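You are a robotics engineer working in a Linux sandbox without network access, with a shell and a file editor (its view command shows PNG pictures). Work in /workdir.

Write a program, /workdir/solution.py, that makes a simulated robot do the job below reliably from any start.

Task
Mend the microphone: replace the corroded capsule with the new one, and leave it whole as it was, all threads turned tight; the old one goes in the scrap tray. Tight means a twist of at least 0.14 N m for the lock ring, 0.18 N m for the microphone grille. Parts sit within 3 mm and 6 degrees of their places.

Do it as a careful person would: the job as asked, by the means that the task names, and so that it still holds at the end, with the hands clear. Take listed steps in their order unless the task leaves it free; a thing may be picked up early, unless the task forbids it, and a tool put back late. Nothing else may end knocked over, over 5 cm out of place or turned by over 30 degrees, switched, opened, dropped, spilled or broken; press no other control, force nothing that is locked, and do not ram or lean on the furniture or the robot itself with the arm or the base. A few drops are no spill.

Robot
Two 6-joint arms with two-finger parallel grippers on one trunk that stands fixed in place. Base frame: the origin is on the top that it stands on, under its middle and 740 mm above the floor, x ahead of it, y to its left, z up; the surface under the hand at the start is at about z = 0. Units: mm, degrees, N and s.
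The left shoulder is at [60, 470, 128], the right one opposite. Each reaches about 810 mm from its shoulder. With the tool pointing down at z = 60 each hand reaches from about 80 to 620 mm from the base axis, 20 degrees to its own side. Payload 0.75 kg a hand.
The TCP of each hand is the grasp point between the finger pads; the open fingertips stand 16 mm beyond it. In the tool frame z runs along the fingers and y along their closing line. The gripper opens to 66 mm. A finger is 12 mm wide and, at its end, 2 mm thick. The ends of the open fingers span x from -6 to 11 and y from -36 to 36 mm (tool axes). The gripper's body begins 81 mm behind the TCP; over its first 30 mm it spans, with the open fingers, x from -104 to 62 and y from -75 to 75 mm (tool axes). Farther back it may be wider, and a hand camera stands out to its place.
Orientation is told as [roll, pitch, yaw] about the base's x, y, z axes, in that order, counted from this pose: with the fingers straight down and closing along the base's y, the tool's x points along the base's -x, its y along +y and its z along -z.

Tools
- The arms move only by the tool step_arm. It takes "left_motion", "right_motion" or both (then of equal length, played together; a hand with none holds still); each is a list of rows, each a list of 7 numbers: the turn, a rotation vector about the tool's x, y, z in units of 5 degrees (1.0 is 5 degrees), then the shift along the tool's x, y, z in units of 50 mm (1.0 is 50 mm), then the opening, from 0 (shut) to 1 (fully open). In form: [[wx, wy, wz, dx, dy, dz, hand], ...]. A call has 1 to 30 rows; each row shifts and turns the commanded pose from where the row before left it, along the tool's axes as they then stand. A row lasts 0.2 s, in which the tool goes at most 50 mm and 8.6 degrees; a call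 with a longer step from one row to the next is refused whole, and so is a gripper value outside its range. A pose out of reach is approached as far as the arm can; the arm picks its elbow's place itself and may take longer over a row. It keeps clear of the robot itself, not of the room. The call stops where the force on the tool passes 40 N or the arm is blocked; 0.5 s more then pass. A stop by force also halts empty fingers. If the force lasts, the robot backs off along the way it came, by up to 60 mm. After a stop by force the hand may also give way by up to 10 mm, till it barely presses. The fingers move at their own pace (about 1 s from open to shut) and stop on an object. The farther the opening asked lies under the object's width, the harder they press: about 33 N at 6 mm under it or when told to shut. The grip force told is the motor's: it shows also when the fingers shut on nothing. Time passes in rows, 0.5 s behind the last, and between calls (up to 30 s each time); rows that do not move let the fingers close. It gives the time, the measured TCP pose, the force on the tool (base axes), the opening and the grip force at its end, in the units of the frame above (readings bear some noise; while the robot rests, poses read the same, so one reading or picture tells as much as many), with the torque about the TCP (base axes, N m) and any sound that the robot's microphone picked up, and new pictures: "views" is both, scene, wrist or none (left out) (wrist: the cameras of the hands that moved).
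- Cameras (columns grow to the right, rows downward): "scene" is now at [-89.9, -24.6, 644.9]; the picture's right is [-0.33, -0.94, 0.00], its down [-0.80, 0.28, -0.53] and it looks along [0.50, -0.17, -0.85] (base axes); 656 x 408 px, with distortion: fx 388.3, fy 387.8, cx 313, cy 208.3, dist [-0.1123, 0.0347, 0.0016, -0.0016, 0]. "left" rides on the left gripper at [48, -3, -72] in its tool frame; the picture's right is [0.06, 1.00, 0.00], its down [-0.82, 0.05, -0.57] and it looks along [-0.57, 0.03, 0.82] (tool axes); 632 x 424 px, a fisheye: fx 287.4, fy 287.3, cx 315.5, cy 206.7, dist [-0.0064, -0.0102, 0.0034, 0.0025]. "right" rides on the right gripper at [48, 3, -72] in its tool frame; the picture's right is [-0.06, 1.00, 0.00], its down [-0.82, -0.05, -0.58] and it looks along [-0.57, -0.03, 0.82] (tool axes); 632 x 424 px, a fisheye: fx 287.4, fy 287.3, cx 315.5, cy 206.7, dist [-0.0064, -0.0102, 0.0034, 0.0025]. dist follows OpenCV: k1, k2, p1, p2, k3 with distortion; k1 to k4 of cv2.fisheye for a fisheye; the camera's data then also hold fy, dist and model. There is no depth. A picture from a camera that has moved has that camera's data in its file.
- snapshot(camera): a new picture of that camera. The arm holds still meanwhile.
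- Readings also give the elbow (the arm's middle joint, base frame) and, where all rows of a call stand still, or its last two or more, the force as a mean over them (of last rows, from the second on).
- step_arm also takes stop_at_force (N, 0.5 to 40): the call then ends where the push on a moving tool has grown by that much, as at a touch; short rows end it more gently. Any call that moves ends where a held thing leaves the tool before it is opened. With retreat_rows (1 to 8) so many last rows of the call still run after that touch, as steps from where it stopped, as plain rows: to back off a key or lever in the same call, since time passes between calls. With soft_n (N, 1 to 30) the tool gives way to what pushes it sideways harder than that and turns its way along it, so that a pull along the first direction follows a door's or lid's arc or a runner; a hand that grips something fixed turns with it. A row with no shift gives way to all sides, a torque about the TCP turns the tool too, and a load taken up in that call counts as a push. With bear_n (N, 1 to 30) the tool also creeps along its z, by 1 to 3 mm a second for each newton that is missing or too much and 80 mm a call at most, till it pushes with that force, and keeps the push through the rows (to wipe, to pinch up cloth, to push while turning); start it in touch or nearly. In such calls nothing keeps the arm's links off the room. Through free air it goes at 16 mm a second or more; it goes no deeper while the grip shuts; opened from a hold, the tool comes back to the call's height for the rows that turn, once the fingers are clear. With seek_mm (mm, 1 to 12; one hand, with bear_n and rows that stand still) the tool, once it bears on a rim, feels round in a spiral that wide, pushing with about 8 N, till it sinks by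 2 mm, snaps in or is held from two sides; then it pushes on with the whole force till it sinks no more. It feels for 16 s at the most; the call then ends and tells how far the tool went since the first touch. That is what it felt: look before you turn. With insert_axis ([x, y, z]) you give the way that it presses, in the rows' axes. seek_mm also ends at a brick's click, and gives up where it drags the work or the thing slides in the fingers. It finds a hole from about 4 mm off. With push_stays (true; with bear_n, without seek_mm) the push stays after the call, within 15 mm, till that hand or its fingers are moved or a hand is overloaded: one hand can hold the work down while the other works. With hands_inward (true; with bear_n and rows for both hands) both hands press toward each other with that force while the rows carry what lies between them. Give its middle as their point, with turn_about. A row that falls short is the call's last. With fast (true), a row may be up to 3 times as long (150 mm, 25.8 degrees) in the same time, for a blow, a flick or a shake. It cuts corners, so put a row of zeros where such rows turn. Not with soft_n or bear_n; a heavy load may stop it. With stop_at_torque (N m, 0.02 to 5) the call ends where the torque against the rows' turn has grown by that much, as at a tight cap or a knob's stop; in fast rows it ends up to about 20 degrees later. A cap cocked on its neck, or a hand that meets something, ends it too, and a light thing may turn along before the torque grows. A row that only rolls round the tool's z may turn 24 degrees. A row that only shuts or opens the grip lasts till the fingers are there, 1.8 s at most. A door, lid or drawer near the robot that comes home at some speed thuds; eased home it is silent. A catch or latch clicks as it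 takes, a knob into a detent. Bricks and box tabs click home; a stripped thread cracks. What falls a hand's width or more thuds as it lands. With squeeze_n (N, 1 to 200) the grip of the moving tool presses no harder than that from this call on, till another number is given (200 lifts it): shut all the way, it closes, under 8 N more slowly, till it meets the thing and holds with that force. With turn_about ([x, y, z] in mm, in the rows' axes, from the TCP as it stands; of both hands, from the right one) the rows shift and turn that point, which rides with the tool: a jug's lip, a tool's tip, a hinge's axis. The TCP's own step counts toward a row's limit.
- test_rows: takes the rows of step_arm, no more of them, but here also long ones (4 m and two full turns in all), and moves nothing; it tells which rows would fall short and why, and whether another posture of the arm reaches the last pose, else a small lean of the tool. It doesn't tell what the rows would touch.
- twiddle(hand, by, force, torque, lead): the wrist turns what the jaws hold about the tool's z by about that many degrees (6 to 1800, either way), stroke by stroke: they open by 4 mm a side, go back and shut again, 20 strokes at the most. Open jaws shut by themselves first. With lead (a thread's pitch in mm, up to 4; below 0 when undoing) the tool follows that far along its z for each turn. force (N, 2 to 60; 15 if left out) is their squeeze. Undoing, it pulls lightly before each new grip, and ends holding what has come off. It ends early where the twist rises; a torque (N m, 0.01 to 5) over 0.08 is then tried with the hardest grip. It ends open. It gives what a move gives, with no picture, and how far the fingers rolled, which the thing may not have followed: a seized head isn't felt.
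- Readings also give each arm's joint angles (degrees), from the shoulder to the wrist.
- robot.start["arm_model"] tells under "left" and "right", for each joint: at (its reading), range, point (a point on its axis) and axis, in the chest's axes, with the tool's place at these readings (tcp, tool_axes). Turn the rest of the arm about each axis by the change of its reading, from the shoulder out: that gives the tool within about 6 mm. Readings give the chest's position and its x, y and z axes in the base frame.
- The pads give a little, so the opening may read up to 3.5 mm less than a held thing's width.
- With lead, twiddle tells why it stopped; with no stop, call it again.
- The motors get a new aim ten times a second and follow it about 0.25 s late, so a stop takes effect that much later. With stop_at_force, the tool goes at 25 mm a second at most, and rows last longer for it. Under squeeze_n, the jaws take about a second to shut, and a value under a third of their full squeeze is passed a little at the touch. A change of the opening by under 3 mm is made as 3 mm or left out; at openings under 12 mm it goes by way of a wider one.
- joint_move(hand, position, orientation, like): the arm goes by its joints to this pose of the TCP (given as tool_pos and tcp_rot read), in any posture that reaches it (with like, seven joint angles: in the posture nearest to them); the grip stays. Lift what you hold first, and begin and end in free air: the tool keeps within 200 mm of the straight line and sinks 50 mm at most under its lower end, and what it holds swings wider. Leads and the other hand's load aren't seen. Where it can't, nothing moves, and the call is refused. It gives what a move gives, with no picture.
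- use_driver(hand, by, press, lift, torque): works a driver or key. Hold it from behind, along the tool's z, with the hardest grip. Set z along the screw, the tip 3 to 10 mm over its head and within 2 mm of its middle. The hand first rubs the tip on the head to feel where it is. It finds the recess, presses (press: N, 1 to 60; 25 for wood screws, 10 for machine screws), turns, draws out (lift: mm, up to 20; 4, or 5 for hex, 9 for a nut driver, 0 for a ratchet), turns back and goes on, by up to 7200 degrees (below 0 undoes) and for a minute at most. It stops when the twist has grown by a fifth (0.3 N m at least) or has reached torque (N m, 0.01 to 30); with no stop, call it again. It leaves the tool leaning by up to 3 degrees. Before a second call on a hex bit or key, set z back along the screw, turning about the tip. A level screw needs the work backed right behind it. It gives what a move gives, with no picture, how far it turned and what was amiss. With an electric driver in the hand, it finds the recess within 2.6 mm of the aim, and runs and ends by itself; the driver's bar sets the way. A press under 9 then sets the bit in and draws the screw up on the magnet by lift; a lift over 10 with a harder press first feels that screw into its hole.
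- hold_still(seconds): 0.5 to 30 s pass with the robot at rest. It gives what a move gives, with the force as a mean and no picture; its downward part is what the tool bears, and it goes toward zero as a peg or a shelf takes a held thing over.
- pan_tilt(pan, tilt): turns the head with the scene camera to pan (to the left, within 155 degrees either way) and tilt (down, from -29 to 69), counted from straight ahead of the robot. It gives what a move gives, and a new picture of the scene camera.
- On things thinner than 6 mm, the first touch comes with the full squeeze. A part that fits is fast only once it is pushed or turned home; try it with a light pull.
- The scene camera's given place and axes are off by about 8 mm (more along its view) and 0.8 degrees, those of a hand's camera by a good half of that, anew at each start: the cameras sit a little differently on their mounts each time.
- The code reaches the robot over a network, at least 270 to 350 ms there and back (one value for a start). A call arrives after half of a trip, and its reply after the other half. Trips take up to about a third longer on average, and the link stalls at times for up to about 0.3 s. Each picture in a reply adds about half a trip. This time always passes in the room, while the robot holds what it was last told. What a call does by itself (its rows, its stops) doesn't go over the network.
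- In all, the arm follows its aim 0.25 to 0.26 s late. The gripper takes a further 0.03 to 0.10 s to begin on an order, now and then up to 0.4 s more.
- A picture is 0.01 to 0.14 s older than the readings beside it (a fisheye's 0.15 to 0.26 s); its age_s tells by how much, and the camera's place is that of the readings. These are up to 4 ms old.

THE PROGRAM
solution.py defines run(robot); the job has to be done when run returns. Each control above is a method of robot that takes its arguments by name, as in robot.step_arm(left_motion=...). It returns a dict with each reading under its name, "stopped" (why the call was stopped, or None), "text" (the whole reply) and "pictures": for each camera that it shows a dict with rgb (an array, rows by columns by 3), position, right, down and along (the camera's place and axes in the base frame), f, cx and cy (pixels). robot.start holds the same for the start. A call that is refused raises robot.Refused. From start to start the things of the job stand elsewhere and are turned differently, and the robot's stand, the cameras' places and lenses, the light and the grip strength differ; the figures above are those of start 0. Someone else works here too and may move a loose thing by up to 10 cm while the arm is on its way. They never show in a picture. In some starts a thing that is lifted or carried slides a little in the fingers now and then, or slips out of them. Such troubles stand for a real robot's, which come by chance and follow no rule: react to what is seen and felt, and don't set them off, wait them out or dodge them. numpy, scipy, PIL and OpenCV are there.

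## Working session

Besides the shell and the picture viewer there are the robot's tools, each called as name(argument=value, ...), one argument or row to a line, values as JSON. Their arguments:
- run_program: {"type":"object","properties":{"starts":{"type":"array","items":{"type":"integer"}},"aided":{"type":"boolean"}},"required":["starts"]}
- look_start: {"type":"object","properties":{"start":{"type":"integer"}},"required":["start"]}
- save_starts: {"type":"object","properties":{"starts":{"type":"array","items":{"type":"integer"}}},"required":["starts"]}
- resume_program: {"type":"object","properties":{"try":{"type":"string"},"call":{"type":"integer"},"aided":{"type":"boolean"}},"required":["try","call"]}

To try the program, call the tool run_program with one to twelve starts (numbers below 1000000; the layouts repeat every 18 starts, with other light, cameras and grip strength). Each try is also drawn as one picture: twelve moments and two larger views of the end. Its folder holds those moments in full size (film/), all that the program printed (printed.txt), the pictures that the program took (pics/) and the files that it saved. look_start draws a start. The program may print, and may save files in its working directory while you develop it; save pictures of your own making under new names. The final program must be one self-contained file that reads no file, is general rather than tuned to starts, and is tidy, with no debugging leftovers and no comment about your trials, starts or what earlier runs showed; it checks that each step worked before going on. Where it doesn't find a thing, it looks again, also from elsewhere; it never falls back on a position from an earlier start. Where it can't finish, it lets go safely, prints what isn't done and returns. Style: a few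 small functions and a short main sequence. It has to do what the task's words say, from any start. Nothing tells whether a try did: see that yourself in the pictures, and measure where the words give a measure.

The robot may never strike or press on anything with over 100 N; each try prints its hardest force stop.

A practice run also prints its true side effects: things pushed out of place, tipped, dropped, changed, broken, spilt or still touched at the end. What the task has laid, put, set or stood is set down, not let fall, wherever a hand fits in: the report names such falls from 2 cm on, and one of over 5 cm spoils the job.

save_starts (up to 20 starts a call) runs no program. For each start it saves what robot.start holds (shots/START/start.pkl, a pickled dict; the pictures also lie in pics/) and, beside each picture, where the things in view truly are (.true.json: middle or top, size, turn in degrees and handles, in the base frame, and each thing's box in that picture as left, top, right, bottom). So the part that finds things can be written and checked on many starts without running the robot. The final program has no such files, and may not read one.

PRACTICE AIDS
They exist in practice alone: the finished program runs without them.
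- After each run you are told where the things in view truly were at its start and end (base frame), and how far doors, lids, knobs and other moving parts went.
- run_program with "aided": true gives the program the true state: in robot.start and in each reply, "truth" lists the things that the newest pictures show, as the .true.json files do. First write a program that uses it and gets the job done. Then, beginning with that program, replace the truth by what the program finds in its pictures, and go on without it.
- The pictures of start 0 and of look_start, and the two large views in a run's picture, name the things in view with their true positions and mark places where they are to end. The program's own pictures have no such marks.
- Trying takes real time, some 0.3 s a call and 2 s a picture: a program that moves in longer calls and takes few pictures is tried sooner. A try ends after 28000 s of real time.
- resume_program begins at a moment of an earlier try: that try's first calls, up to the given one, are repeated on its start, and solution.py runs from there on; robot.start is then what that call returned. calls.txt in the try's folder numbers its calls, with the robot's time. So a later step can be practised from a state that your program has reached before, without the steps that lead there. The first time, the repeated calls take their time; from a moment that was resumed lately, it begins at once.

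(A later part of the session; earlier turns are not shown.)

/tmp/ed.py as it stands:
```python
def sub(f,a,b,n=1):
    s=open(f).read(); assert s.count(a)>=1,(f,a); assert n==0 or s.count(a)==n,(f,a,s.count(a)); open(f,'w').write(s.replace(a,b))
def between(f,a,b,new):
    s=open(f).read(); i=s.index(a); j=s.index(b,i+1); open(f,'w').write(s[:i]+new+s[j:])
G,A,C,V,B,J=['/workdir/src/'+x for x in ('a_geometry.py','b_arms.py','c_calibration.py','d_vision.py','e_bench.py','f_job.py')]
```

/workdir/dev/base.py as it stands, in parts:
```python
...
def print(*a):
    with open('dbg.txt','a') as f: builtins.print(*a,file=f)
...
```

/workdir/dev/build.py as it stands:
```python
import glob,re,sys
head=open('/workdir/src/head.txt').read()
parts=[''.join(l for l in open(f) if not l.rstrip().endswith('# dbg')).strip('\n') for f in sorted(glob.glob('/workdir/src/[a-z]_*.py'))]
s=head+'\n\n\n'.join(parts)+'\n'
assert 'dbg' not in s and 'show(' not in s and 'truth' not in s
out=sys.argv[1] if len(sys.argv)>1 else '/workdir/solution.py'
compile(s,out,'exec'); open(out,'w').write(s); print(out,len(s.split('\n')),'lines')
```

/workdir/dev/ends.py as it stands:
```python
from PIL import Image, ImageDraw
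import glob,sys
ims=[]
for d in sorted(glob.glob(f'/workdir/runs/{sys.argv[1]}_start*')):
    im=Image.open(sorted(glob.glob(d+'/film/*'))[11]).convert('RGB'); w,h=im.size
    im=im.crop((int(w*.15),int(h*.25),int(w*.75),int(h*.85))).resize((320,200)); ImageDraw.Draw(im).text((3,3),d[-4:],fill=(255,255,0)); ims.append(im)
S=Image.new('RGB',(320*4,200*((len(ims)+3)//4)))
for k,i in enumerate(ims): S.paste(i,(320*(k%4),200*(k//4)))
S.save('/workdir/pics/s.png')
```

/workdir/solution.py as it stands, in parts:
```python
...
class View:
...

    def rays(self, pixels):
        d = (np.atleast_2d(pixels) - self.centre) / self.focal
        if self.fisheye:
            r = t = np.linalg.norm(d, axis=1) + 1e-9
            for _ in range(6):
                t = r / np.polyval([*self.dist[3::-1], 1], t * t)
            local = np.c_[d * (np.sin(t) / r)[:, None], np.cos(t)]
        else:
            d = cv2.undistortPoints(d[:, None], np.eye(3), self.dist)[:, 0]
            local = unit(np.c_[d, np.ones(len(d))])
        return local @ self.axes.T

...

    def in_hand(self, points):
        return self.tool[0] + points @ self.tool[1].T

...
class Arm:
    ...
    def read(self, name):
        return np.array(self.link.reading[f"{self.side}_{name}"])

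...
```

View /workdir/pics/s.png

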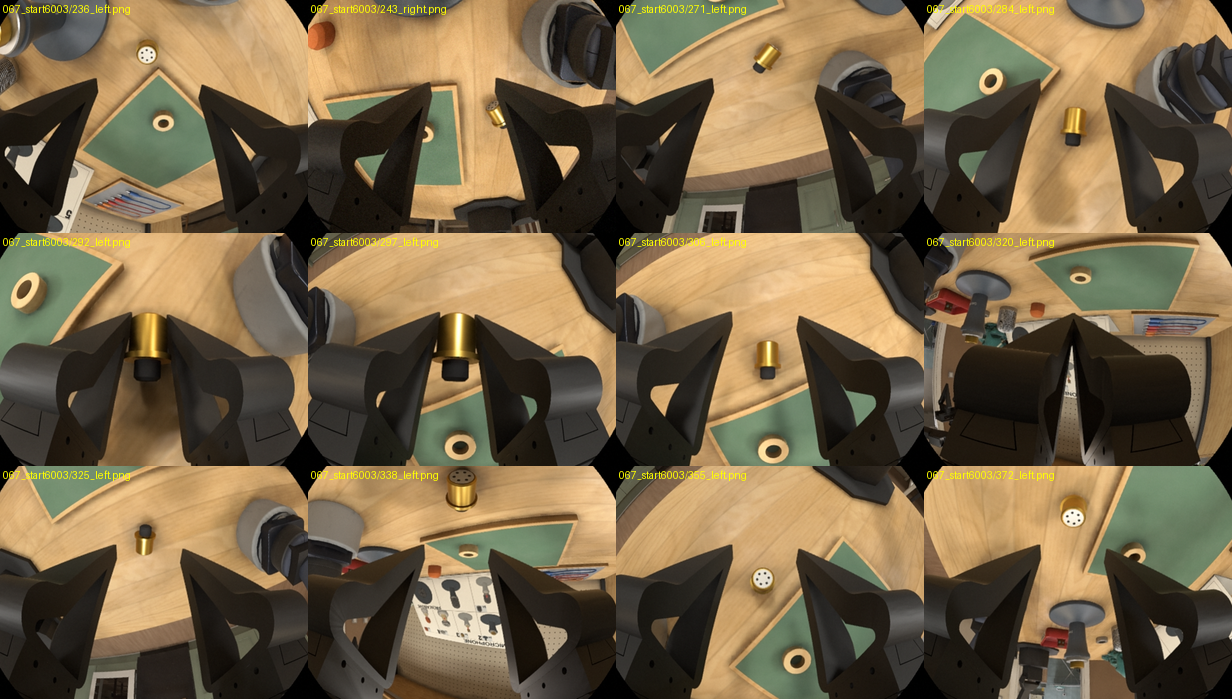

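```bash
cd /workdir; python - <<'E'
import ast,collections
src=open('solution.py').read(); t=ast.parse(src)
used=collections.Counter()
for n in ast.walk(t):
    if isinstance(n,ast.Name) and isinstance(n.ctx,ast.Load): used[n.id]+=1
    if isinstance(n,ast.Attribute) and isinstance(n.ctx,ast.Load): used[n.attr]+=1
defs=set()
for n in ast.walk(t):
    if isinstance(n,(ast.FunctionDef,ast.ClassDef)): defs.add(n.name)
    if isinstance(n,ast.Name) and isinstance(n.ctx,ast.Store): defs.add(n.id)
    if isinstance(n,ast.Attribute) and isinstance(n.ctx,ast.Store): defs.add(n.attr)
    if isinstance(n,ast.alias): defs.add((n.asname or n.name).split('.')[0])
print('unused',sorted(d for d in defs if not used[d]))
for f in ast.walk(t):
    if isinstance(f,ast.FunctionDef):
        names={n.id for n in ast.walk(f) if isinstance(n,ast.Name) and isinstance(n.ctx,ast.Load)}
        u=[a.arg for a in f.args.args if a.arg not in names and a.arg!='self']+[n.id for n in ast.walk(f) if isinstance(n,ast.Name) and isinstance(n.ctx,ast.Store) and n.id not in names and n.id!='_']
        if u: print(f.name,u)
print(sorted(((f.end_lineno-f.lineno+1,f.name) for f in ast.walk(t) if isinstance(f,ast.FunctionDef)),reverse=True)[:6])
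E
grep -n "open(\|pickle\|import os\|workdir\|#" solution.py | cut -c1-140; cmp solution.py runs/067_start6000/solution.py && echo same
```

```text
unused ['_', '__init__', '__post_init__', 'lens', 'on_level', 'run']
[(39, 'calibrate'), (34, 'put'), (27, 'pick'), (24, 'locate'), (23, 'fit_round'), (19, 'search')]
26:# ---------------------------------------------------------------- geometry
121:# ---------------------------------------------------------------- arms
337:# ---------------------------------------------------------------- calibration on the bench's grain
461:# ---------------------------------------------------------------- finding things
662:    profile: list           # radius, height and colour, from its foot to its top
663:    edges: dict             # shapes and colours to measure it by: standing (1), lying (0), on its head (-1); else its outline
664:    alike: float            # least likeness and least share of edges at which it counts as seen on the microphone
666:    plain: float            # least sum of the two at which it counts as seen elsewhere
667:    hold: float             # height of the TCP over its foot
668:    width: float            # what the jaws read on it
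670:    seat: float             # height of its foot in the microphone
671:    leeway: float           # from this far above its seat it slides home by itself
675:    flat: int = 0           # angle between the flats round its side
676:    sheen: int = 0          # 1 for a bright top, -1 for a dull one
729:# ---------------------------------------------------------------- what is where
953:# ---------------------------------------------------------------- taking and putting
1229:# ---------------------------------------------------------------- threads
1308:# ---------------------------------------------------------------- the job
same
```

```bash
cd /workdir; grep -n "on_level\|\.lens\|\.rays(\|fisheye\|undistort" solution.py | cut -c1-150; grep -n "View(" solution.py | cut -c1-150
```

```text
66:        self.lens = picture
74:        self.fisheye = picture.get("model") == "fisheye"
81:        if self.fisheye:
94:        if self.fisheye:
100:            d = cv2.undistortPoints(d[:, None], np.eye(3), self.dist)[:, 0]
104:    def on_level(self, pixels, z):
105:        rays = self.rays(pixels)
141:        view, (p, axes) = View(start["pictures"][side]), self.read_pose()
190:        view = View(reply["pictures"][self.side])
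```

```bash
cd /workdir; python - <<'E'
exec(open('/tmp/ed.py').read())
sub(G,'        self.lens = picture\n','        self.lens = picture  # dbg\n')
between(G,'    def rays(self, pixels):','    def in_hand(self, points):','')
E
python dev/build.py; diff <(cat keep/solution_067.py) solution.py | grep -c '^[<>]'; diff keep/solution_067.py solution.py | grep '^>' ; python -c "import solution"
```

```text
/workdir/solution.py 1383 lines
17
```

run_program(
  starts=[6012,6013,6014,6015,6016,6017,6018,6020,6021,6022,6024,6028],
)

```text
start 6012: the program ran to its end; ended at 797 s after 453 calls; force stops 0; side effects: none; picture: runs/068_start6012/film.png
truly, at the start (base frame, mm): desk microphone middle [275.0, -6.0, 60.0], turned -74.0 degrees; new capsule middle [91.0, 113.0, 18.0], turned -179.0 degrees; microphone grille middle [275.0, -6.0, 134.0], turned -74.0 degrees; scrap tray top [227.0, -196.0, 4.0], turned -104.0 degrees; scrap tray middle [227.0, -196.0, 15.0], turned -104.0 degrees; microphone leaflet middle [497.0, -13.0, 133.0], turned -95.0 degrees; microphone board middle [235.0, 220.0, 11.0], turned -90.0 degrees; blue plug middle [399.0, 296.0, 15.0], turned 49.0 degrees; blue plug middle [437.0, 296.0, 15.0], turned 42.0 degrees; teal t-shirt middle [472.0, -352.0, 44.0], its own corners (two of the hem, then the upper outer ends) [[378.0, -360.0, 4.0], [482.0, -334.0, 2.0], [391.0, -481.0, 12.0], [403.0, -293.0, 1.0]], the middle of its top edge [582.0, -384.0, 4.0], 12% lying open; red plug middle [471.0, 296.0, 15.0], turned 42.0 degrees; red plug middle [509.0, 296.0, 15.0], turned 76.0 degrees; orange plug middle [543.0, 296.0, 15.0], turned 54.0 degrees; blue patch lead middle [418.0, 393.0, 11.0]; short lead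 board middle [490.0, 360.0, 5.0], turned -90.0 degrees; orange plug middle [581.0, 296.0, 15.0], turned 153.0 degrees
truly, at the end (base frame, mm): desk microphone middle [275.0, -7.0, 60.0], turned -76.0 degrees; microphone grille middle [275.0, -7.0, 134.0], turned -24.0 degrees; corroded capsule middle [227.0, -191.0, 22.0], turned -85.0 degrees; scrap tray top [227.0, -196.0, 4.0], turned -104.0 degrees; microphone board middle [235.0, 220.0, 11.0], turned -90.0 degrees; scrap tray middle [227.0, -196.0, 15.0], turned -104.0 degrees; blue plug middle [399.0, 296.0, 15.0], turned 49.0 degrees; blue patch lead middle [418.0, 393.0, 11.0]; blue plug middle [437.0, 296.0, 15.0], turned 42.0 degrees; teal t-shirt middle [472.0, -352.0, 44.0], its own corners (two of the hem, then the upper outer ends) [[378.0, -360.0, 4.0], [482.0, -334.0, 2.0], [391.0, -481.0, 12.0], [403.0, -293.0, 1.0]], the middle of its top edge [582.0, -384.0, 4.0], 12% lying open; red plug middle [471.0, 296.0, 15.0], turned 42.0 degrees; red patch lead middle [490.0, 392.0, 11.0]; short lead board middle [490.0, 360.0, 5.0], turned -90.0 degrees; red plug middle [509.0, 296.0, 15.0], turned 76.0 degrees; orange plug middle [543.0, 296.0, 15.0], turned 54.0 degrees; orange patch lead middle [562.0, 393.0, 11.0]
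The lock ring takes a twist of 0.42 N m.
The grille takes a twist of 0.42 N m.
Done: the new capsule is in, both threads are tight and the old capsule is in the scrap tray.

start 6013: the program ran to its end; ended at 797 s after 445 calls; force stops 0; side effects: none; picture: runs/068_start6013/film.png
truly, at the start (base frame, mm): desk microphone middle [215.0, 49.0, 60.0], turned -121.0 degrees; new capsule middle [139.0, 216.0, 18.0], turned 160.0 degrees; microphone grille middle [215.0, 49.0, 134.0], turned -121.0 degrees; scrap tray top [245.0, -137.0, 4.0], turned -85.0 degrees; scrap tray middle [245.0, -137.0, 15.0], turned -85.0 degrees; microphone board middle [285.0, 270.0, 11.0], turned -90.0 degrees; blue plug middle [449.0, 346.0, 15.0], turned 49.0 degrees; microphone leaflet middle [571.0, 39.0, 133.0], turned -97.0 degrees; blue plug middle [487.0, 346.0, 15.0], turned 42.0 degrees; red plug middle [521.0, 346.0, 15.0], turned 42.0 degrees; red plug middle [559.0, 346.0, 15.0], turned 76.0 degrees; blue patch lead middle [468.0, 443.0, 11.0]; teal t-shirt middle [522.0, -302.0, 44.0], its own corners (two of the hem, then the upper outer ends) [[428.0, -310.0, 4.0], [532.0, -284.0, 2.0], [441.0, -431.0, 12.0], [453.0, -243.0, 1.0]], the middle of its top edge [632.0, -334.0, 4.0], 12% lying open; orange plug middle [593.0, 346.0, 15.0], turned 54.0 degrees; short lead board middle [540.0, 410.0, 5.0], turned -90.0 degrees; red patch lead middle [540.0, 442.0, 11.0]
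truly, at the end (base frame, mm): desk microphone middle [215.0, 50.0, 60.0], turned -122.0 degrees; microphone grille middle [215.0, 50.0, 134.0], turned -73.0 degrees; corroded capsule middle [253.0, -130.0, 22.0], turned -141.0 degrees; scrap tray top [245.0, -137.0, 4.0], turned -85.0 degrees; microphone board middle [285.0, 270.0, 11.0], turned -90.0 degrees; scrap tray middle [245.0, -137.0, 15.0], turned -85.0 degrees; blue plug middle [449.0, 346.0, 15.0], turned 49.0 degrees; blue plug middle [487.0, 346.0, 15.0], turned 42.0 degrees; blue patch lead middle [468.0, 443.0, 11.0]; teal t-shirt middle [522.0, -302.0, 44.0], its own corners (two of the hem, then the upper outer ends) [[428.0, -310.0, 4.0], [532.0, -284.0, 2.0], [441.0, -431.0, 12.0], [453.0, -243.0, 1.0]], the middle of its top edge [632.0, -334.0, 4.0], 12% lying open; red plug middle [521.0, 346.0, 15.0], turned 42.0 degrees; short lead board middle [540.0, 410.0, 5.0], turned -90.0 degrees; red plug middle [559.0, 346.0, 15.0], turned 76.0 degrees; red patch lead middle [540.0, 442.0, 11.0]; orange plug middle [593.0, 346.0, 15.0], turned 54.0 degrees
The lock ring takes a twist of 0.44 N m.
The grille takes a twist of 0.41 N m.
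Done: the new capsule is in, both threads are tight and the old capsule is in the scrap tray.

start 6014: the program ran to its end; ended at 854 s after 477 calls; force stops 0; side effects: none; picture: runs/068_start6014/film.png
truly, at the start (base frame, mm): desk microphone middle [176.0, 15.0, 60.0], turned -108.0 degrees; new capsule middle [225.0, 170.0, 29.0], turned -90.0 degrees; microphone grille middle [176.0, 15.0, 134.0], turned -108.0 degrees; scrap tray top [229.0, -184.0, 4.0], turned -71.0 degrees; microphone board middle [285.0, 220.0, 11.0], turned -90.0 degrees; scrap tray middle [229.0, -184.0, 15.0], turned -71.0 degrees; blue plug middle [449.0, 296.0, 15.0], turned 49.0 degrees; blue plug middle [487.0, 296.0, 15.0], turned 42.0 degrees; microphone leaflet middle [571.0, -28.0, 133.0], turned -95.0 degrees; red plug middle [521.0, 296.0, 15.0], turned 42.0 degrees; red plug middle [559.0, 296.0, 15.0], turned 76.0 degrees; blue patch lead middle [468.0, 393.0, 11.0]; orange plug middle [593.0, 296.0, 15.0], turned 54.0 degrees; short lead board middle [540.0, 360.0, 5.0], turned -90.0 degrees; red patch lead middle [540.0, 392.0, 11.0]; teal t-shirt middle [522.0, -352.0, 44.0], its own corners (two of the hem, then the upper outer ends) [[428.0, -360.0, 4.0], [532.0, -334.0, 2.0], [441.0, -481.0, 12.0], [453.0, -293.0, 1.0]], the middle of its top edge [632.0, -384.0, 4.0], 12% lying open
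truly, at the end (base frame, mm): desk microphone middle [175.0, 15.0, 60.0], turned -109.0 degrees; microphone grille middle [175.0, 15.0, 134.0], turned -44.0 degrees; corroded capsule middle [234.0, -181.0, 22.0], turned -128.0 degrees; scrap tray top [229.0, -184.0, 4.0], turned -71.0 degrees; microphone board middle [284.0, 223.0, 11.0], turned -91.0 degrees; scrap tray middle [229.0, -184.0, 15.0], turned -71.0 degrees; blue plug middle [449.0, 296.0, 15.0], turned 49.0 degrees; blue patch lead middle [468.0, 393.0, 11.0]; blue plug middle [487.0, 296.0, 15.0], turned 42.0 degrees; teal t-shirt middle [522.0, -352.0, 44.0], its own corners (two of the hem, then the upper outer ends) [[428.0, -360.0, 4.0], [532.0, -334.0, 2.0], [441.0, -481.0, 12.0], [453.0, -293.0, 1.0]], the middle of its top edge [632.0, -384.0, 4.0], 12% lying open; red plug middle [521.0, 296.0, 15.0], turned 42.0 degrees; red patch lead middle [540.0, 392.0, 11.0]; short lead board middle [540.0, 360.0, 5.0], turned -90.0 degrees; red plug middle [559.0, 296.0, 15.0], turned 76.0 degrees; orange plug middle [593.0, 296.0, 15.0], turned 54.0 degrees
The lock ring takes a twist of 0.40 N m.
Setback: the grille isn't where it was
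The grille takes a twist of 0.56 N m.
Done: the new capsule is in, both threads are tight and the old capsule is in the scrap tray.

start 6015: the program ran to its end; ended at 817 s after 470 calls; force stops 0; side effects: none; picture: runs/068_start6015/film.png
truly, at the start (base frame, mm): desk microphone middle [151.0, 39.0, 60.0], turned -67.0 degrees; new capsule middle [90.0, 269.0, 13.0], turned 51.0 degrees; microphone grille middle [151.0, 39.0, 134.0], turned -67.0 degrees; scrap tray top [178.0, -137.0, 4.0], turned -123.0 degrees; microphone board middle [235.0, 270.0, 11.0], turned -90.0 degrees; blue plug middle [399.0, 346.0, 15.0], turned 49.0 degrees; blue plug middle [437.0, 346.0, 15.0], turned 42.0 degrees; red plug middle [471.0, 346.0, 15.0], turned 42.0 degrees; blue patch lead middle [418.0, 443.0, 11.0]; red plug middle [509.0, 346.0, 15.0], turned 76.0 degrees; short lead board middle [490.0, 410.0, 5.0], turned -90.0 degrees; microphone leaflet middle [493.0, 40.0, 133.0], turned -81.0 degrees; orange plug middle [543.0, 346.0, 15.0], turned 54.0 degrees; red patch lead middle [490.0, 442.0, 11.0]; teal t-shirt middle [472.0, -302.0, 44.0], its own corners (two of the hem, then the upper outer ends) [[378.0, -310.0, 4.0], [482.0, -283.0, 2.0], [391.0, -431.0, 12.0], [403.0, -243.0, 1.0]], the middle of its top edge [582.0, -334.0, 4.0], 12% lying open; orange plug middle [581.0, 346.0, 15.0], turned 153.0 degrees
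truly, at the end (base frame, mm): desk microphone middle [151.0, 38.0, 60.0], turned -67.0 degrees; microphone grille middle [151.0, 38.0, 134.0], turned -7.0 degrees; corroded capsule middle [181.0, -135.0, 22.0], turned -77.0 degrees; scrap tray top [178.0, -137.0, 4.0], turned -123.0 degrees; microphone board middle [236.0, 270.0, 11.0], turned -90.0 degrees; blue plug middle [399.0, 346.0, 15.0], turned 49.0 degrees; blue plug middle [437.0, 346.0, 15.0], turned 42.0 degrees; scrap tray middle [178.0, -137.0, 15.0], turned -123.0 degrees; blue patch lead middle [418.0, 443.0, 11.0]; teal t-shirt middle [472.0, -302.0, 44.0], its own corners (two of the hem, then the upper outer ends) [[378.0, -310.0, 4.0], [482.0, -283.0, 2.0], [391.0, -431.0, 12.0], [403.0, -243.0, 1.0]], the middle of its top edge [582.0, -334.0, 4.0], 12% lying open; red plug middle [471.0, 346.0, 15.0], turned 42.0 degrees; red plug middle [509.0, 346.0, 15.0], turned 76.0 degrees; short lead board middle [490.0, 410.0, 5.0], turned -90.0 degrees; red patch lead middle [490.0, 442.0, 11.0]; orange plug middle [543.0, 346.0, 15.0], turned 54.0 degrees; orange plug middle [581.0, 346.0, 15.0], turned 153.0 degrees
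The lock ring takes a twist of 0.34 N m.
The grille takes a twist of 0.38 N m.
Done: the new capsule is in, both threads are tight and the old capsule is in the scrap tray.

start 6016: the program ran to its end; ended at 865 s after 485 calls; force stops 0; side effects: none; picture: runs/068_start6016/film.png
truly, at the start (base frame, mm): desk microphone middle [218.0, -63.0, 60.0], turned -99.0 degrees; new capsule middle [123.0, 104.0, 12.0], turned -102.0 degrees; microphone grille middle [218.0, -63.0, 134.0], turned -99.0 degrees; scrap tray top [223.0, -235.0, 4.0], turned -98.0 degrees; scrap tray middle [223.0, -235.0, 15.0], turned -98.0 degrees; blue patch lead middle [468.0, 343.0, 11.0]; red patch lead middle [540.0, 342.0, 11.0]; teal t-shirt middle [522.0, -402.0, 44.0], its own corners (two of the hem, then the upper outer ends) [[428.0, -410.0, 4.0], [532.0, -384.0, 2.0], [441.0, -531.0, 12.0], [453.0, -343.0, 1.0]], the middle of its top edge [632.0, -434.0, 4.0], 12% lying open; short lead board middle [540.0, 310.0, 5.0], turned -90.0 degrees; microphone leaflet middle [556.0, -69.0, 133.0], turned -80.0 degrees; blue plug middle [449.0, 246.0, 15.0], turned 49.0 degrees; blue plug middle [487.0, 246.0, 15.0], turned 42.0 degrees; orange patch lead middle [612.0, 343.0, 11.0]; red plug middle [521.0, 246.0, 15.0], turned 42.0 degrees; red plug middle [559.0, 246.0, 15.0], turned 76.0 degrees; orange plug middle [593.0, 246.0, 15.0], turned 54.0 degrees
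truly, at the end (base frame, mm): desk microphone middle [218.0, -63.0, 60.0], turned -99.0 degrees; microphone grille middle [218.0, -63.0, 134.0], turned -53.0 degrees; corroded capsule middle [226.0, -232.0, 22.0], turned -119.0 degrees; scrap tray top [223.0, -235.0, 4.0], turned -98.0 degrees; scrap tray middle [223.0, -235.0, 15.0], turned -98.0 degrees; microphone board middle [285.0, 170.0, 11.0], turned -90.0 degrees; blue plug middle [449.0, 246.0, 15.0], turned 49.0 degrees; blue patch lead middle [468.0, 343.0, 11.0]; blue plug middle [487.0, 246.0, 15.0], turned 42.0 degrees; teal t-shirt middle [522.0, -402.0, 44.0], its own corners (two of the hem, then the upper outer ends) [[428.0, -410.0, 4.0], [532.0, -384.0, 2.0], [441.0, -531.0, 12.0], [453.0, -343.0, 1.0]], the middle of its top edge [632.0, -434.0, 4.0], 12% lying open; red plug middle [521.0, 246.0, 15.0], turned 42.0 degrees; red patch lead middle [540.0, 342.0, 11.0]; short lead board middle [540.0, 310.0, 5.0], turned -90.0 degrees; red plug middle [559.0, 246.0, 15.0], turned 76.0 degrees; orange plug middle [593.0, 246.0, 15.0], turned 54.0 degrees; microphone leaflet middle [556.0, -69.0, 133.0], turned -80.0 degrees
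The lock ring takes a twist of 0.49 N m.
The grille takes a twist of 0.47 N m.
Done: the new capsule is in, both threads are tight and the old capsule is in the scrap tray.

start 6017: the program ran to its end; ended at 741 s after 435 calls; force stops 0; side effects: none; picture: runs/068_start6017/film.png
truly, at the start (base frame, mm): desk microphone middle [171.0, -5.0, 60.0], turned -60.0 degrees; new capsule middle [135.0, 172.0, 18.0], turned -145.0 degrees; microphone grille middle [171.0, -5.0, 134.0], turned -60.0 degrees; scrap tray top [278.0, -196.0, 4.0], turned -81.0 degrees; scrap tray middle [278.0, -196.0, 15.0], turned -81.0 degrees; microphone board middle [285.0, 211.0, 11.0], turned -89.0 degrees; microphone leaflet middle [544.0, -5.0, 133.0], turned -90.0 degrees; blue plug middle [449.0, 296.0, 15.0], turned 49.0 degrees; blue plug middle [487.0, 296.0, 15.0], turned 42.0 degrees; red plug middle [521.0, 296.0, 15.0], turned 42.0 degrees; teal t-shirt middle [522.0, -352.0, 44.0], its own corners (two of the hem, then the upper outer ends) [[428.0, -360.0, 4.0], [532.0, -334.0, 2.0], [441.0, -481.0, 12.0], [453.0, -293.0, 1.0]], the middle of its top edge [632.0, -384.0, 4.0], 12% lying open
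truly, at the end (base frame, mm): desk microphone middle [172.0, -6.0, 60.0], turned -60.0 degrees; microphone grille middle [172.0, -6.0, 134.0], turned 3.0 degrees; corroded capsule middle [278.0, -190.0, 22.0], turned -79.0 degrees; scrap tray top [278.0, -196.0, 4.0], turned -81.0 degrees; microphone board middle [285.0, 211.0, 11.0], turned -89.0 degrees; scrap tray middle [278.0, -196.0, 15.0], turned -81.0 degrees; blue plug middle [449.0, 296.0, 15.0], turned 49.0 degrees; blue patch lead middle [468.0, 393.0, 11.0]; blue plug middle [487.0, 296.0, 15.0], turned 42.0 degrees; teal t-shirt middle [522.0, -352.0, 44.0], its own corners (two of the hem, then the upper outer ends) [[428.0, -360.0, 4.0], [532.0, -334.0, 2.0], [441.0, -481.0, 12.0], [453.0, -293.0, 1.0]], the middle of its top edge [632.0, -384.0, 4.0], 12% lying open; red plug middle [521.0, 296.0, 15.0], turned 42.0 degrees; red patch lead middle [540.0, 392.0, 11.0]; short lead board middle [540.0, 360.0, 5.0], turned -90.0 degrees; red plug middle [559.0, 296.0, 15.0], turned 76.0 degrees; orange plug middle [593.0, 296.0, 15.0], turned 54.0 degrees
The lock ring takes a twist of 0.41 N m.
The grille takes a twist of 0.40 N m.
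Done: the new capsule is in, both threads are tight and the old capsule is in the scrap tray.

start 6018: the program ran to its end; ended at 843 s after 479 calls; force stops 0; side effects: none; picture: runs/068_start6018/film.png
truly, at the start (base frame, mm): desk microphone middle [300.0, -15.0, 60.0], turned -76.0 degrees; new capsule middle [109.0, 209.0, 12.0], turned 49.0 degrees; microphone grille middle [300.0, -15.0, 134.0], turned -76.0 degrees; scrap tray top [190.0, -184.0, 4.0], turned -91.0 degrees; microphone board middle [262.0, 203.0, 11.0], turned -97.0 degrees; scrap tray middle [190.0, -184.0, 15.0], turned -91.0 degrees; microphone leaflet middle [582.0, -2.0, 133.0], turned -85.0 degrees; teal t-shirt middle [522.0, -352.0, 44.0], its own corners (two of the hem, then the upper outer ends) [[428.0, -360.0, 4.0], [532.0, -334.0, 2.0], [441.0, -481.0, 12.0], [453.0, -293.0, 1.0]], the middle of its top edge [632.0, -384.0, 4.0], 12% lying open; blue plug middle [449.0, 296.0, 15.0], turned 49.0 degrees; blue plug middle [487.0, 296.0, 15.0], turned 42.0 degrees; red plug middle [521.0, 296.0, 15.0], turned 42.0 degrees; red plug middle [559.0, 296.0, 15.0], turned 76.0 degrees
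truly, at the end (base frame, mm): desk microphone middle [301.0, -17.0, 60.0], turned -78.0 degrees; microphone grille middle [301.0, -17.0, 134.0], turned -53.0 degrees; corroded capsule middle [190.0, -183.0, 22.0], turned -75.0 degrees; scrap tray top [190.0, -184.0, 4.0], turned -91.0 degrees; microphone board middle [262.0, 203.0, 11.0], turned -97.0 degrees; scrap tray middle [190.0, -184.0, 15.0], turned -91.0 degrees; blue plug middle [449.0, 296.0, 15.0], turned 49.0 degrees; blue patch lead middle [468.0, 393.0, 11.0]; blue plug middle [487.0, 296.0, 15.0], turned 42.0 degrees; teal t-shirt middle [522.0, -352.0, 44.0], its own corners (two of the hem, then the upper outer ends) [[428.0, -360.0, 4.0], [532.0, -334.0, 2.0], [441.0, -481.0, 12.0], [453.0, -293.0, 1.0]], the middle of its top edge [632.0, -384.0, 4.0], 12% lying open; red plug middle [521.0, 296.0, 15.0], turned 42.0 degrees; red patch lead middle [540.0, 392.0, 11.0]; short lead board middle [540.0, 360.0, 5.0], turned -90.0 degrees; red plug middle [559.0, 296.0, 15.0], turned 76.0 degrees; orange plug middle [593.0, 296.0, 15.0], turned 54.0 degrees
The lock ring takes a twist of 0.41 N m.
The grille takes a twist of 0.45 N m.
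Done: the new capsule is in, both threads are tight and the old capsule is in the scrap tray.

start 6020: the program ran to its end; ended at 1044 s after 600 calls; force stops 0; side effects: none; picture: runs/068_start6020/film.png
truly, at the start (base frame, mm): desk microphone middle [288.0, -8.0, 60.0], turned -115.0 degrees; new capsule middle [132.0, 38.0, 18.0], turned -101.0 degrees; microphone grille middle [288.0, -8.0, 134.0], turned -115.0 degrees; scrap tray top [270.0, -186.0, 4.0], turned -76.0 degrees; scrap tray middle [270.0, -186.0, 15.0], turned -76.0 degrees; microphone board middle [277.0, 235.0, 11.0], turned -83.0 degrees; microphone leaflet middle [532.0, -31.0, 133.0], turned -96.0 degrees; blue plug middle [449.0, 296.0, 15.0], turned 49.0 degrees; blue plug middle [487.0, 296.0, 15.0], turned 42.0 degrees; red plug middle [521.0, 296.0, 15.0], turned 42.0 degrees; teal t-shirt middle [522.0, -352.0, 44.0], its own corners (two of the hem, then the upper outer ends) [[428.0, -360.0, 4.0], [532.0, -334.0, 2.0], [441.0, -481.0, 12.0], [453.0, -293.0, 1.0]], the middle of its top edge [632.0, -384.0, 4.0], 12% lying open; red plug middle [559.0, 296.0, 15.0], turned 76.0 degrees; blue patch lead middle [468.0, 393.0, 11.0]; orange plug middle [593.0, 296.0, 15.0], turned 54.0 degrees; short lead board middle [540.0, 360.0, 5.0], turned -90.0 degrees; red patch lead middle [540.0, 392.0, 11.0]
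truly, at the end (base frame, mm): desk microphone middle [289.0, -11.0, 60.0], turned -118.0 degrees; microphone grille middle [289.0, -11.0, 134.0], turned -56.0 degrees; corroded capsule middle [264.0, -184.0, 22.0], turned -118.0 degrees; scrap tray top [270.0, -186.0, 4.0], turned -76.0 degrees; microphone board middle [277.0, 235.0, 11.0], turned -83.0 degrees; scrap tray middle [270.0, -186.0, 15.0], turned -76.0 degrees; blue plug middle [449.0, 296.0, 15.0], turned 49.0 degrees; blue patch lead middle [468.0, 393.0, 11.0]; blue plug middle [487.0, 296.0, 15.0], turned 42.0 degrees; teal t-shirt middle [522.0, -352.0, 44.0], its own corners (two of the hem, then the upper outer ends) [[428.0, -360.0, 4.0], [532.0, -334.0, 2.0], [441.0, -481.0, 12.0], [453.0, -293.0, 1.0]], the middle of its top edge [632.0, -384.0, 4.0], 12% lying open; red plug middle [521.0, 296.0, 15.0], turned 42.0 degrees; red patch lead middle [540.0, 392.0, 11.0]; short lead board middle [540.0, 360.0, 5.0], turned -90.0 degrees; red plug middle [559.0, 296.0, 15.0], turned 76.0 degrees; orange plug middle [593.0, 296.0, 15.0], turned 54.0 degrees
Setback: a move was stopped: stopped in row 6 (right hand): the held thing left the tool; the commanded pose is now the measured one
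Setback: the new capsule isn't where it was
The lock ring takes a twist of 0.47 N m.
The grille takes a twist of 0.46 N m.
Done: the new capsule is in, both threads are tight and the old capsule is in the scrap tray.

start 6021: the program ran to its end; ended at 754 s after 426 calls; force stops 0; side effects: none; picture: runs/068_start6021/film.png
truly, at the start (base frame, mm): desk microphone middle [152.0, -82.0, 60.0], turned -86.0 degrees; new capsule middle [117.0, 33.0, 18.0], turned -14.0 degrees; microphone grille middle [152.0, -82.0, 134.0], turned -86.0 degrees; scrap tray top [141.0, -234.0, 4.0], turned -97.0 degrees; teal t-shirt middle [472.0, -402.0, 44.0], its own corners (two of the hem, then the upper outer ends) [[378.0, -410.0, 4.0], [482.0, -384.0, 2.0], [391.0, -531.0, 12.0], [403.0, -343.0, 1.0]], the middle of its top edge [582.0, -434.0, 4.0], 12% lying open; blue patch lead middle [418.0, 343.0, 11.0]; red patch lead middle [490.0, 342.0, 11.0]; blue plug middle [399.0, 246.0, 15.0], turned 49.0 degrees; short lead board middle [490.0, 310.0, 5.0], turned -90.0 degrees; blue plug middle [437.0, 246.0, 15.0], turned 42.0 degrees; red plug middle [471.0, 246.0, 15.0], turned 42.0 degrees; orange patch lead middle [562.0, 343.0, 11.0]; red plug middle [509.0, 246.0, 15.0], turned 76.0 degrees; scrap tray middle [141.0, -234.0, 15.0], turned -97.0 degrees; microphone board middle [235.0, 170.0, 11.0], turned -90.0 degrees; orange plug middle [543.0, 246.0, 15.0], turned 54.0 degrees
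truly, at the end (base frame, mm): desk microphone middle [152.0, -82.0, 60.0], turned -87.0 degrees; microphone grille middle [152.0, -82.0, 134.0], turned -28.0 degrees; corroded capsule middle [146.0, -229.0, 22.0], turned -107.0 degrees; scrap tray top [141.0, -234.0, 4.0], turned -97.0 degrees; scrap tray middle [141.0, -234.0, 15.0], turned -97.0 degrees; microphone board middle [235.0, 170.0, 11.0], turned -90.0 degrees; blue plug middle [399.0, 246.0, 15.0], turned 49.0 degrees; blue patch lead middle [418.0, 343.0, 11.0]; blue plug middle [437.0, 246.0, 15.0], turned 42.0 degrees; teal t-shirt middle [472.0, -402.0, 44.0], its own corners (two of the hem, then the upper outer ends) [[378.0, -410.0, 4.0], [482.0, -384.0, 2.0], [391.0, -531.0, 12.0], [403.0, -343.0, 1.0]], the middle of its top edge [582.0, -434.0, 4.0], 12% lying open; red plug middle [471.0, 246.0, 15.0], turned 42.0 degrees; red patch lead middle [490.0, 342.0, 11.0]; short lead board middle [490.0, 310.0, 5.0], turned -90.0 degrees; red plug middle [509.0, 246.0, 15.0], turned 76.0 degrees; microphone leaflet middle [503.0, -80.0, 133.0], turned -86.0 degrees; orange plug middle [543.0, 246.0, 15.0], turned 54.0 degrees
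The lock ring takes a twist of 0.43 N m.
The grille takes a twist of 0.37 N m.
Done: the new capsule is in, both threads are tight and the old capsule is in the scrap tray.

start 6022: the program ran to its end; ended at 757 s after 433 calls; force stops 0; side effects: none; picture: runs/068_start6022/film.png
truly, at the start (base frame, mm): desk microphone middle [311.0, 53.0, 60.0], turned -55.0 degrees; new capsule middle [113.0, 211.0, 18.0], turned -158.0 degrees; microphone grille middle [311.0, 53.0, 134.0], turned -55.0 degrees; scrap tray top [161.0, -126.0, 4.0], turned -86.0 degrees; blue plug middle [399.0, 346.0, 15.0], turned 49.0 degrees; microphone board middle [235.0, 270.0, 11.0], turned -90.0 degrees; blue plug middle [437.0, 346.0, 15.0], turned 42.0 degrees; red plug middle [471.0, 346.0, 15.0], turned 42.0 degrees; scrap tray middle [161.0, -126.0, 15.0], turned -86.0 degrees; microphone leaflet middle [534.0, 18.0, 133.0], turned -86.0 degrees; red plug middle [509.0, 346.0, 15.0], turned 76.0 degrees; blue patch lead middle [418.0, 443.0, 11.0]; orange plug middle [543.0, 346.0, 15.0], turned 54.0 degrees; short lead board middle [490.0, 410.0, 5.0], turned -90.0 degrees; red patch lead middle [490.0, 442.0, 11.0]; orange plug middle [581.0, 346.0, 15.0], turned 153.0 degrees
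truly, at the end (base frame, mm): desk microphone middle [307.0, 48.0, 60.0], turned -50.0 degrees; microphone grille middle [307.0, 48.0, 134.0], turned -32.0 degrees; corroded capsule middle [158.0, -125.0, 22.0], turned -76.0 degrees; scrap tray top [161.0, -126.0, 4.0], turned -86.0 degrees; microphone board middle [235.0, 270.0, 11.0], turned -90.0 degrees; blue plug middle [399.0, 346.0, 15.0], turned 49.0 degrees; blue plug middle [437.0, 346.0, 15.0], turned 42.0 degrees; scrap tray middle [161.0, -126.0, 15.0], turned -86.0 degrees; teal t-shirt middle [472.0, -303.0, 44.0], its own corners (two of the hem, then the upper outer ends) [[378.0, -310.0, 4.0], [482.0, -284.0, 2.0], [391.0, -431.0, 12.0], [403.0, -243.0, 1.0]], the middle of its top edge [582.0, -334.0, 4.0], 12% lying open; blue patch lead middle [418.0, 443.0, 11.0]; red plug middle [471.0, 346.0, 15.0], turned 42.0 degrees; red plug middle [509.0, 346.0, 15.0], turned 76.0 degrees; short lead board middle [490.0, 410.0, 5.0], turned -90.0 degrees; red patch lead middle [490.0, 442.0, 11.0]; orange plug middle [543.0, 346.0, 15.0], turned 54.0 degrees; orange plug middle [581.0, 346.0, 15.0], turned 153.0 degrees
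The lock ring takes a twist of 0.54 N m.
The grille takes a twist of 0.38 N m.
Done: the new capsule is in, both threads are tight and the old capsule is in the scrap tray.

start 6024: the program ran to its end; ended at 862 s after 470 calls; force stops 0; side effects: none; picture: runs/068_start6024/film.png
truly, at the start (base frame, mm): desk microphone middle [180.0, 2.0, 60.0], turned -73.0 degrees; new capsule middle [141.0, 154.0, 12.0], turned 63.0 degrees; microphone grille middle [180.0, 2.0, 134.0], turned -73.0 degrees; scrap tray top [266.0, -177.0, 4.0], turned -75.0 degrees; scrap tray middle [266.0, -177.0, 15.0], turned -75.0 degrees; microphone board middle [285.0, 220.0, 11.0], turned -90.0 degrees; blue plug middle [449.0, 296.0, 15.0], turned 49.0 degrees; microphone leaflet middle [552.0, 1.0, 133.0], turned -93.0 degrees; blue plug middle [487.0, 296.0, 15.0], turned 42.0 degrees; red plug middle [521.0, 296.0, 15.0], turned 42.0 degrees; teal t-shirt middle [522.0, -352.0, 44.0], its own corners (two of the hem, then the upper outer ends) [[428.0, -360.0, 4.0], [532.0, -334.0, 2.0], [441.0, -481.0, 12.0], [453.0, -293.0, 1.0]], the middle of its top edge [632.0, -384.0, 4.0], 12% lying open; red plug middle [559.0, 296.0, 15.0], turned 76.0 degrees; blue patch lead middle [468.0, 393.0, 11.0]; orange plug middle [593.0, 296.0, 15.0], turned 54.0 degrees; short lead board middle [540.0, 360.0, 5.0], turned -90.0 degrees; red patch lead middle [540.0, 392.0, 11.0]
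truly, at the end (base frame, mm): desk microphone middle [180.0, 2.0, 60.0], turned -73.0 degrees; microphone grille middle [180.0, 2.0, 134.0], turned -26.0 degrees; corroded capsule middle [268.0, -174.0, 22.0], turned -95.0 degrees; scrap tray top [266.0, -177.0, 4.0], turned -75.0 degrees; microphone board middle [285.0, 220.0, 11.0], turned -90.0 degrees; scrap tray middle [266.0, -177.0, 15.0], turned -75.0 degrees; blue plug middle [449.0, 296.0, 15.0], turned 49.0 degrees; blue patch lead middle [468.0, 393.0, 11.0]; blue plug middle [487.0, 296.0, 15.0], turned 42.0 degrees; teal t-shirt middle [522.0, -352.0, 44.0], its own corners (two of the hem, then the upper outer ends) [[428.0, -360.0, 4.0], [532.0, -334.0, 2.0], [441.0, -481.0, 12.0], [453.0, -293.0, 1.0]], the middle of its top edge [632.0, -384.0, 4.0], 12% lying open; red plug middle [521.0, 296.0, 15.0], turned 42.0 degrees; red patch lead middle [540.0, 392.0, 11.0]; short lead board middle [540.0, 360.0, 5.0], turned -90.0 degrees; red plug middle [559.0, 296.0, 15.0], turned 76.0 degrees; orange plug middle [593.0, 296.0, 15.0], turned 54.0 degrees
The lock ring takes a twist of 0.44 N m.
The grille takes a twist of 0.38 N m.
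Done: the new capsule is in, both threads are tight and the old capsule is in the scrap tray.

start 6028: the program ran to its end; ended at 720 s after 413 calls; force stops 0; side effects: none; picture: runs/068_start6028/film.png
truly, at the start (base frame, mm): desk microphone middle [247.0, 35.0, 60.0], turned -56.0 degrees; new capsule middle [102.0, 155.0, 18.0], turned 80.0 degrees; microphone grille middle [247.0, 35.0, 134.0], turned -56.0 degrees; scrap tray top [228.0, -154.0, 4.0], turned -88.0 degrees; microphone leaflet middle [473.0, 37.0, 133.0], turned -86.0 degrees; scrap tray middle [228.0, -154.0, 15.0], turned -88.0 degrees; microphone board middle [235.0, 270.0, 11.0], turned -90.0 degrees; blue plug middle [399.0, 346.0, 15.0], turned 49.0 degrees; blue plug middle [437.0, 346.0, 15.0], turned 42.0 degrees; red plug middle [471.0, 346.0, 15.0], turned 42.0 degrees; red plug middle [509.0, 346.0, 15.0], turned 76.0 degrees; teal t-shirt middle [472.0, -302.0, 44.0], its own corners (two of the hem, then the upper outer ends) [[378.0, -310.0, 4.0], [482.0, -284.0, 2.0], [391.0, -431.0, 12.0], [403.0, -243.0, 1.0]], the middle of its top edge [582.0, -334.0, 4.0], 12% lying open; orange plug middle [543.0, 346.0, 15.0], turned 54.0 degrees; blue patch lead middle [418.0, 443.0, 11.0]; short lead board middle [490.0, 410.0, 5.0], turned -90.0 degrees; orange plug middle [581.0, 346.0, 15.0], turned 153.0 degrees
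truly, at the end (base frame, mm): desk microphone middle [248.0, 37.0, 60.0], turned -53.0 degrees; microphone grille middle [248.0, 37.0, 134.0], turned -11.0 degrees; corroded capsule middle [226.0, -150.0, 22.0], turned -62.0 degrees; scrap tray top [229.0, -153.0, 4.0], turned -88.0 degrees; microphone board middle [235.0, 270.0, 11.0], turned -90.0 degrees; blue plug middle [399.0, 346.0, 15.0], turned 49.0 degrees; scrap tray middle [229.0, -153.0, 15.0], turned -88.0 degrees; blue plug middle [437.0, 346.0, 15.0], turned 42.0 degrees; teal t-shirt middle [472.0, -302.0, 44.0], its own corners (two of the hem, then the upper outer ends) [[378.0, -310.0, 4.0], [482.0, -284.0, 2.0], [391.0, -431.0, 12.0], [403.0, -243.0, 1.0]], the middle of its top edge [582.0, -334.0, 4.0], 12% lying open; blue patch lead middle [418.0, 443.0, 11.0]; red plug middle [471.0, 346.0, 15.0], turned 42.0 degrees; red plug middle [509.0, 346.0, 15.0], turned 76.0 degrees; short lead board middle [490.0, 410.0, 5.0], turned -90.0 degrees; red patch lead middle [490.0, 442.0, 11.0]; orange plug middle [543.0, 346.0, 15.0], turned 54.0 degrees; microphone leaflet middle [473.0, 37.0, 133.0], turned -86.0 degrees
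The lock ring takes a twist of 0.51 N m.
The grille takes a twist of 0.39 N m.
Done: the new capsule is in, both threads are tight and the old capsule is in the scrap tray.
```

```bash
cd /workdir && cp solution.py keep/solution_068.py && wc -l solution.py && python -c "import ast;ast.parse(open('solution.py').read());print('ok')" && ls && python dev/ends.py 068; ls -d */068* 2>/dev/null
```

```text
1382 solution.py
ok
dev
keep
pics
runs
shots
solution.py
src
start0
runs/068_start6012
runs/068_start6013
runs/068_start6014
runs/068_start6015
runs/068_start6016
runs/068_start6017
runs/068_start6018
runs/068_start6020
runs/068_start6021
runs/068_start6022
runs/068_start6024
runs/068_start6028
```

View /workdir/pics/s.png

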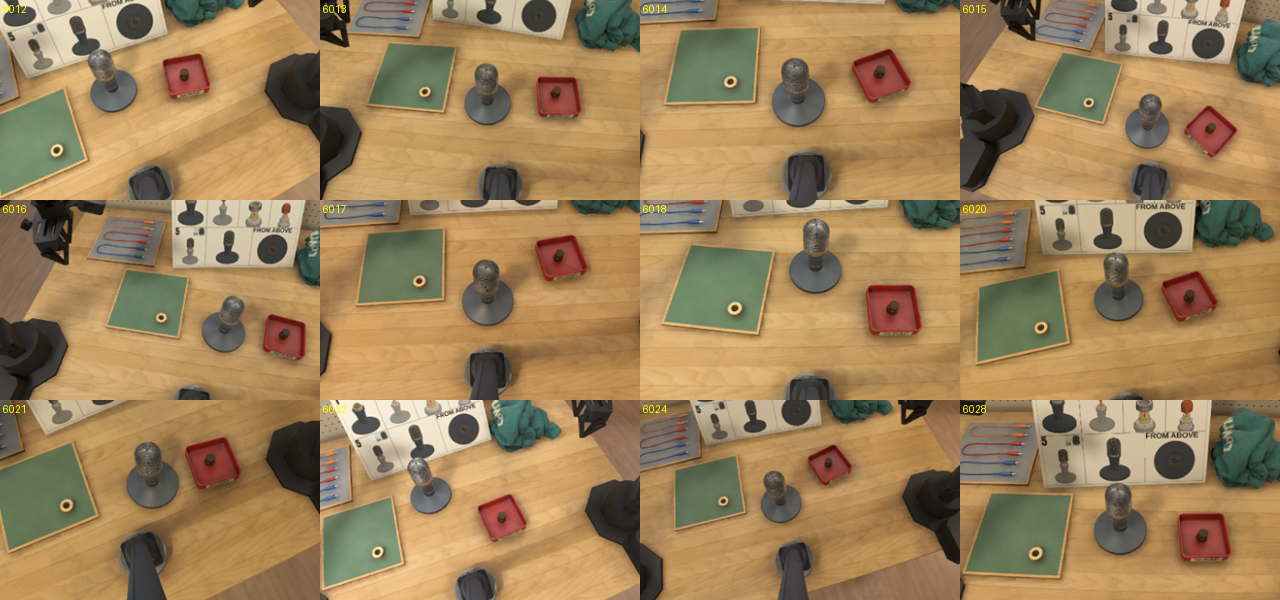

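```bash
cd /workdir && for d in runs/068_*; do echo "== $d"; cat $d/printed.txt | head -40; done; ls runs/068_start6020; grep -n -i "left the\|thud\|slip" runs/068_*/calls.txt | head -20
```

```text
== runs/068_start6012
The lock ring takes a twist of 0.42 N m.
The grille takes a twist of 0.42 N m.
Done: the new capsule is in, both threads are tight and the old capsule is in the scrap tray.
== runs/068_start6013
The lock ring takes a twist of 0.44 N m.
The grille takes a twist of 0.41 N m.
Done: the new capsule is in, both threads are tight and the old capsule is in the scrap tray.
== runs/068_start6014
The lock ring takes a twist of 0.40 N m.
Setback: the grille isn't where it was
The grille takes a twist of 0.56 N m.
Done: the new capsule is in, both threads are tight and the old capsule is in the scrap tray.
== runs/068_start6015
The lock ring takes a twist of 0.34 N m.
The grille takes a twist of 0.38 N m.
Done: the new capsule is in, both threads are tight and the old capsule is in the scrap tray.
== runs/068_start6016
The lock ring takes a twist of 0.49 N m.
The grille takes a twist of 0.47 N m.
Done: the new capsule is in, both threads are tight and the old capsule is in the scrap tray.
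== runs/068_start6017
The lock ring takes a twist of 0.41 N m.
The grille takes a twist of 0.40 N m.
Done: the new capsule is in, both threads are tight and the old capsule is in the scrap tray.
== runs/068_start6018
The lock ring takes a twist of 0.41 N m.
The grille takes a twist of 0.45 N m.
Done: the new capsule is in, both threads are tight and the old capsule is in the scrap tray.
== runs/068_start6020
Setback: a move was stopped: stopped in row 6 (right hand): the held thing left the tool; the commanded pose is now the measured one
Setback: the new capsule isn't where it was
The lock ring takes a twist of 0.47 N m.
The grille takes a twist of 0.46 N m.
Done: the new capsule is in, both threads are tight and the old capsule is in the scrap tray.
== runs/068_start6021
The lock ring takes a twist of 0.43 N m.
The grille takes a twist of 0.37 N m.
Done: the new capsule is in, both threads are tight and the old capsule is in the scrap tray.
== runs/068_start6022
The lock ring takes a twist of 0.54 N m.
The grille takes a twist of 0.38 N m.
Done: the new capsule is in, both threads are tight and the old capsule is in the scrap tray.
== runs/068_start6024
The lock ring takes a twist of 0.44 N m.
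The grille takes a twist of 0.38 N m.
Done: the new capsule is in, both threads are tight and the old capsule is in the scrap tray.
== runs/068_start6028
The lock ring takes a twist of 0.51 N m.
The grille takes a twist of 0.39 N m.
Done: the new capsule is in, both threads are tight and the old capsule is in the scrap tray.
calls.txt
film
film.png
pics
printed.txt
solution.py
```

```bash
cd /workdir && wc -l runs/068_start6020/calls.txt && cut -c1-170 runs/068_start6020/calls.txt | awk 'NR<=400' | grep -n -i "stop\|twiddle\|snapshot\|pan_tilt" | cut -c1-170 | head -120; ls runs/068_start6020/pics | grep png | tr '\n' ' '
```

```text
600 runs/068_start6020/calls.txt
000_left.png 000_right.png 000_scene.png 002_left.png 002_right.png 005_left.png 005_right.png 008_left.png 008_right.png 010_left.png 010_right.png 013_left.png 013_right.png 015_left.png 015_right.png 018_left.png 018_right.png 020_left.png 020_right.png 023_left.png 023_right.png 027_right.png 038_right.png 047_right.png 058_right.png 066_right.png 076_right.png 086_right.png 094_right.png 097_right.png 110_right.png 112_right.png 120_right.png 124_right.png 133_right.png 143_right.png 154_right.png 165_right.png 177_right.png 184_right.png 191_right.png 194_right.png 207_right.png 215_right.png 220_left.png 225_left.png 229_left.png 235_right.png 240_left.png 245_left.png 249_left.png 254_left.png 254_right.png 256_left.png 256_right.png 258_left.png 258_right.png 263_left.png 267_left.png 271_left.png 276_left.png 285_left.png 293_left.png 297_left.png 306_left.png 314_left.png 318_left.png 322_left.png 327_left.png 331_left.png 341_left.png 352_left.png 356_right.png 364_right.png 458_right.png 474_right.png 482_right.png 489_right.png 497_right.png 510_right.png 514_right.png 522_right.png 546_right.png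 551_right.png 560_right.png 579_right.png 588_right.png 599_right.png 607_right.png 615_right.png 630_right.png 633_left.png 633_right.png 635_left.png 635_right.png 637_left.png 637_right.png 642_right.png 646_right.png 650_right.png 
```

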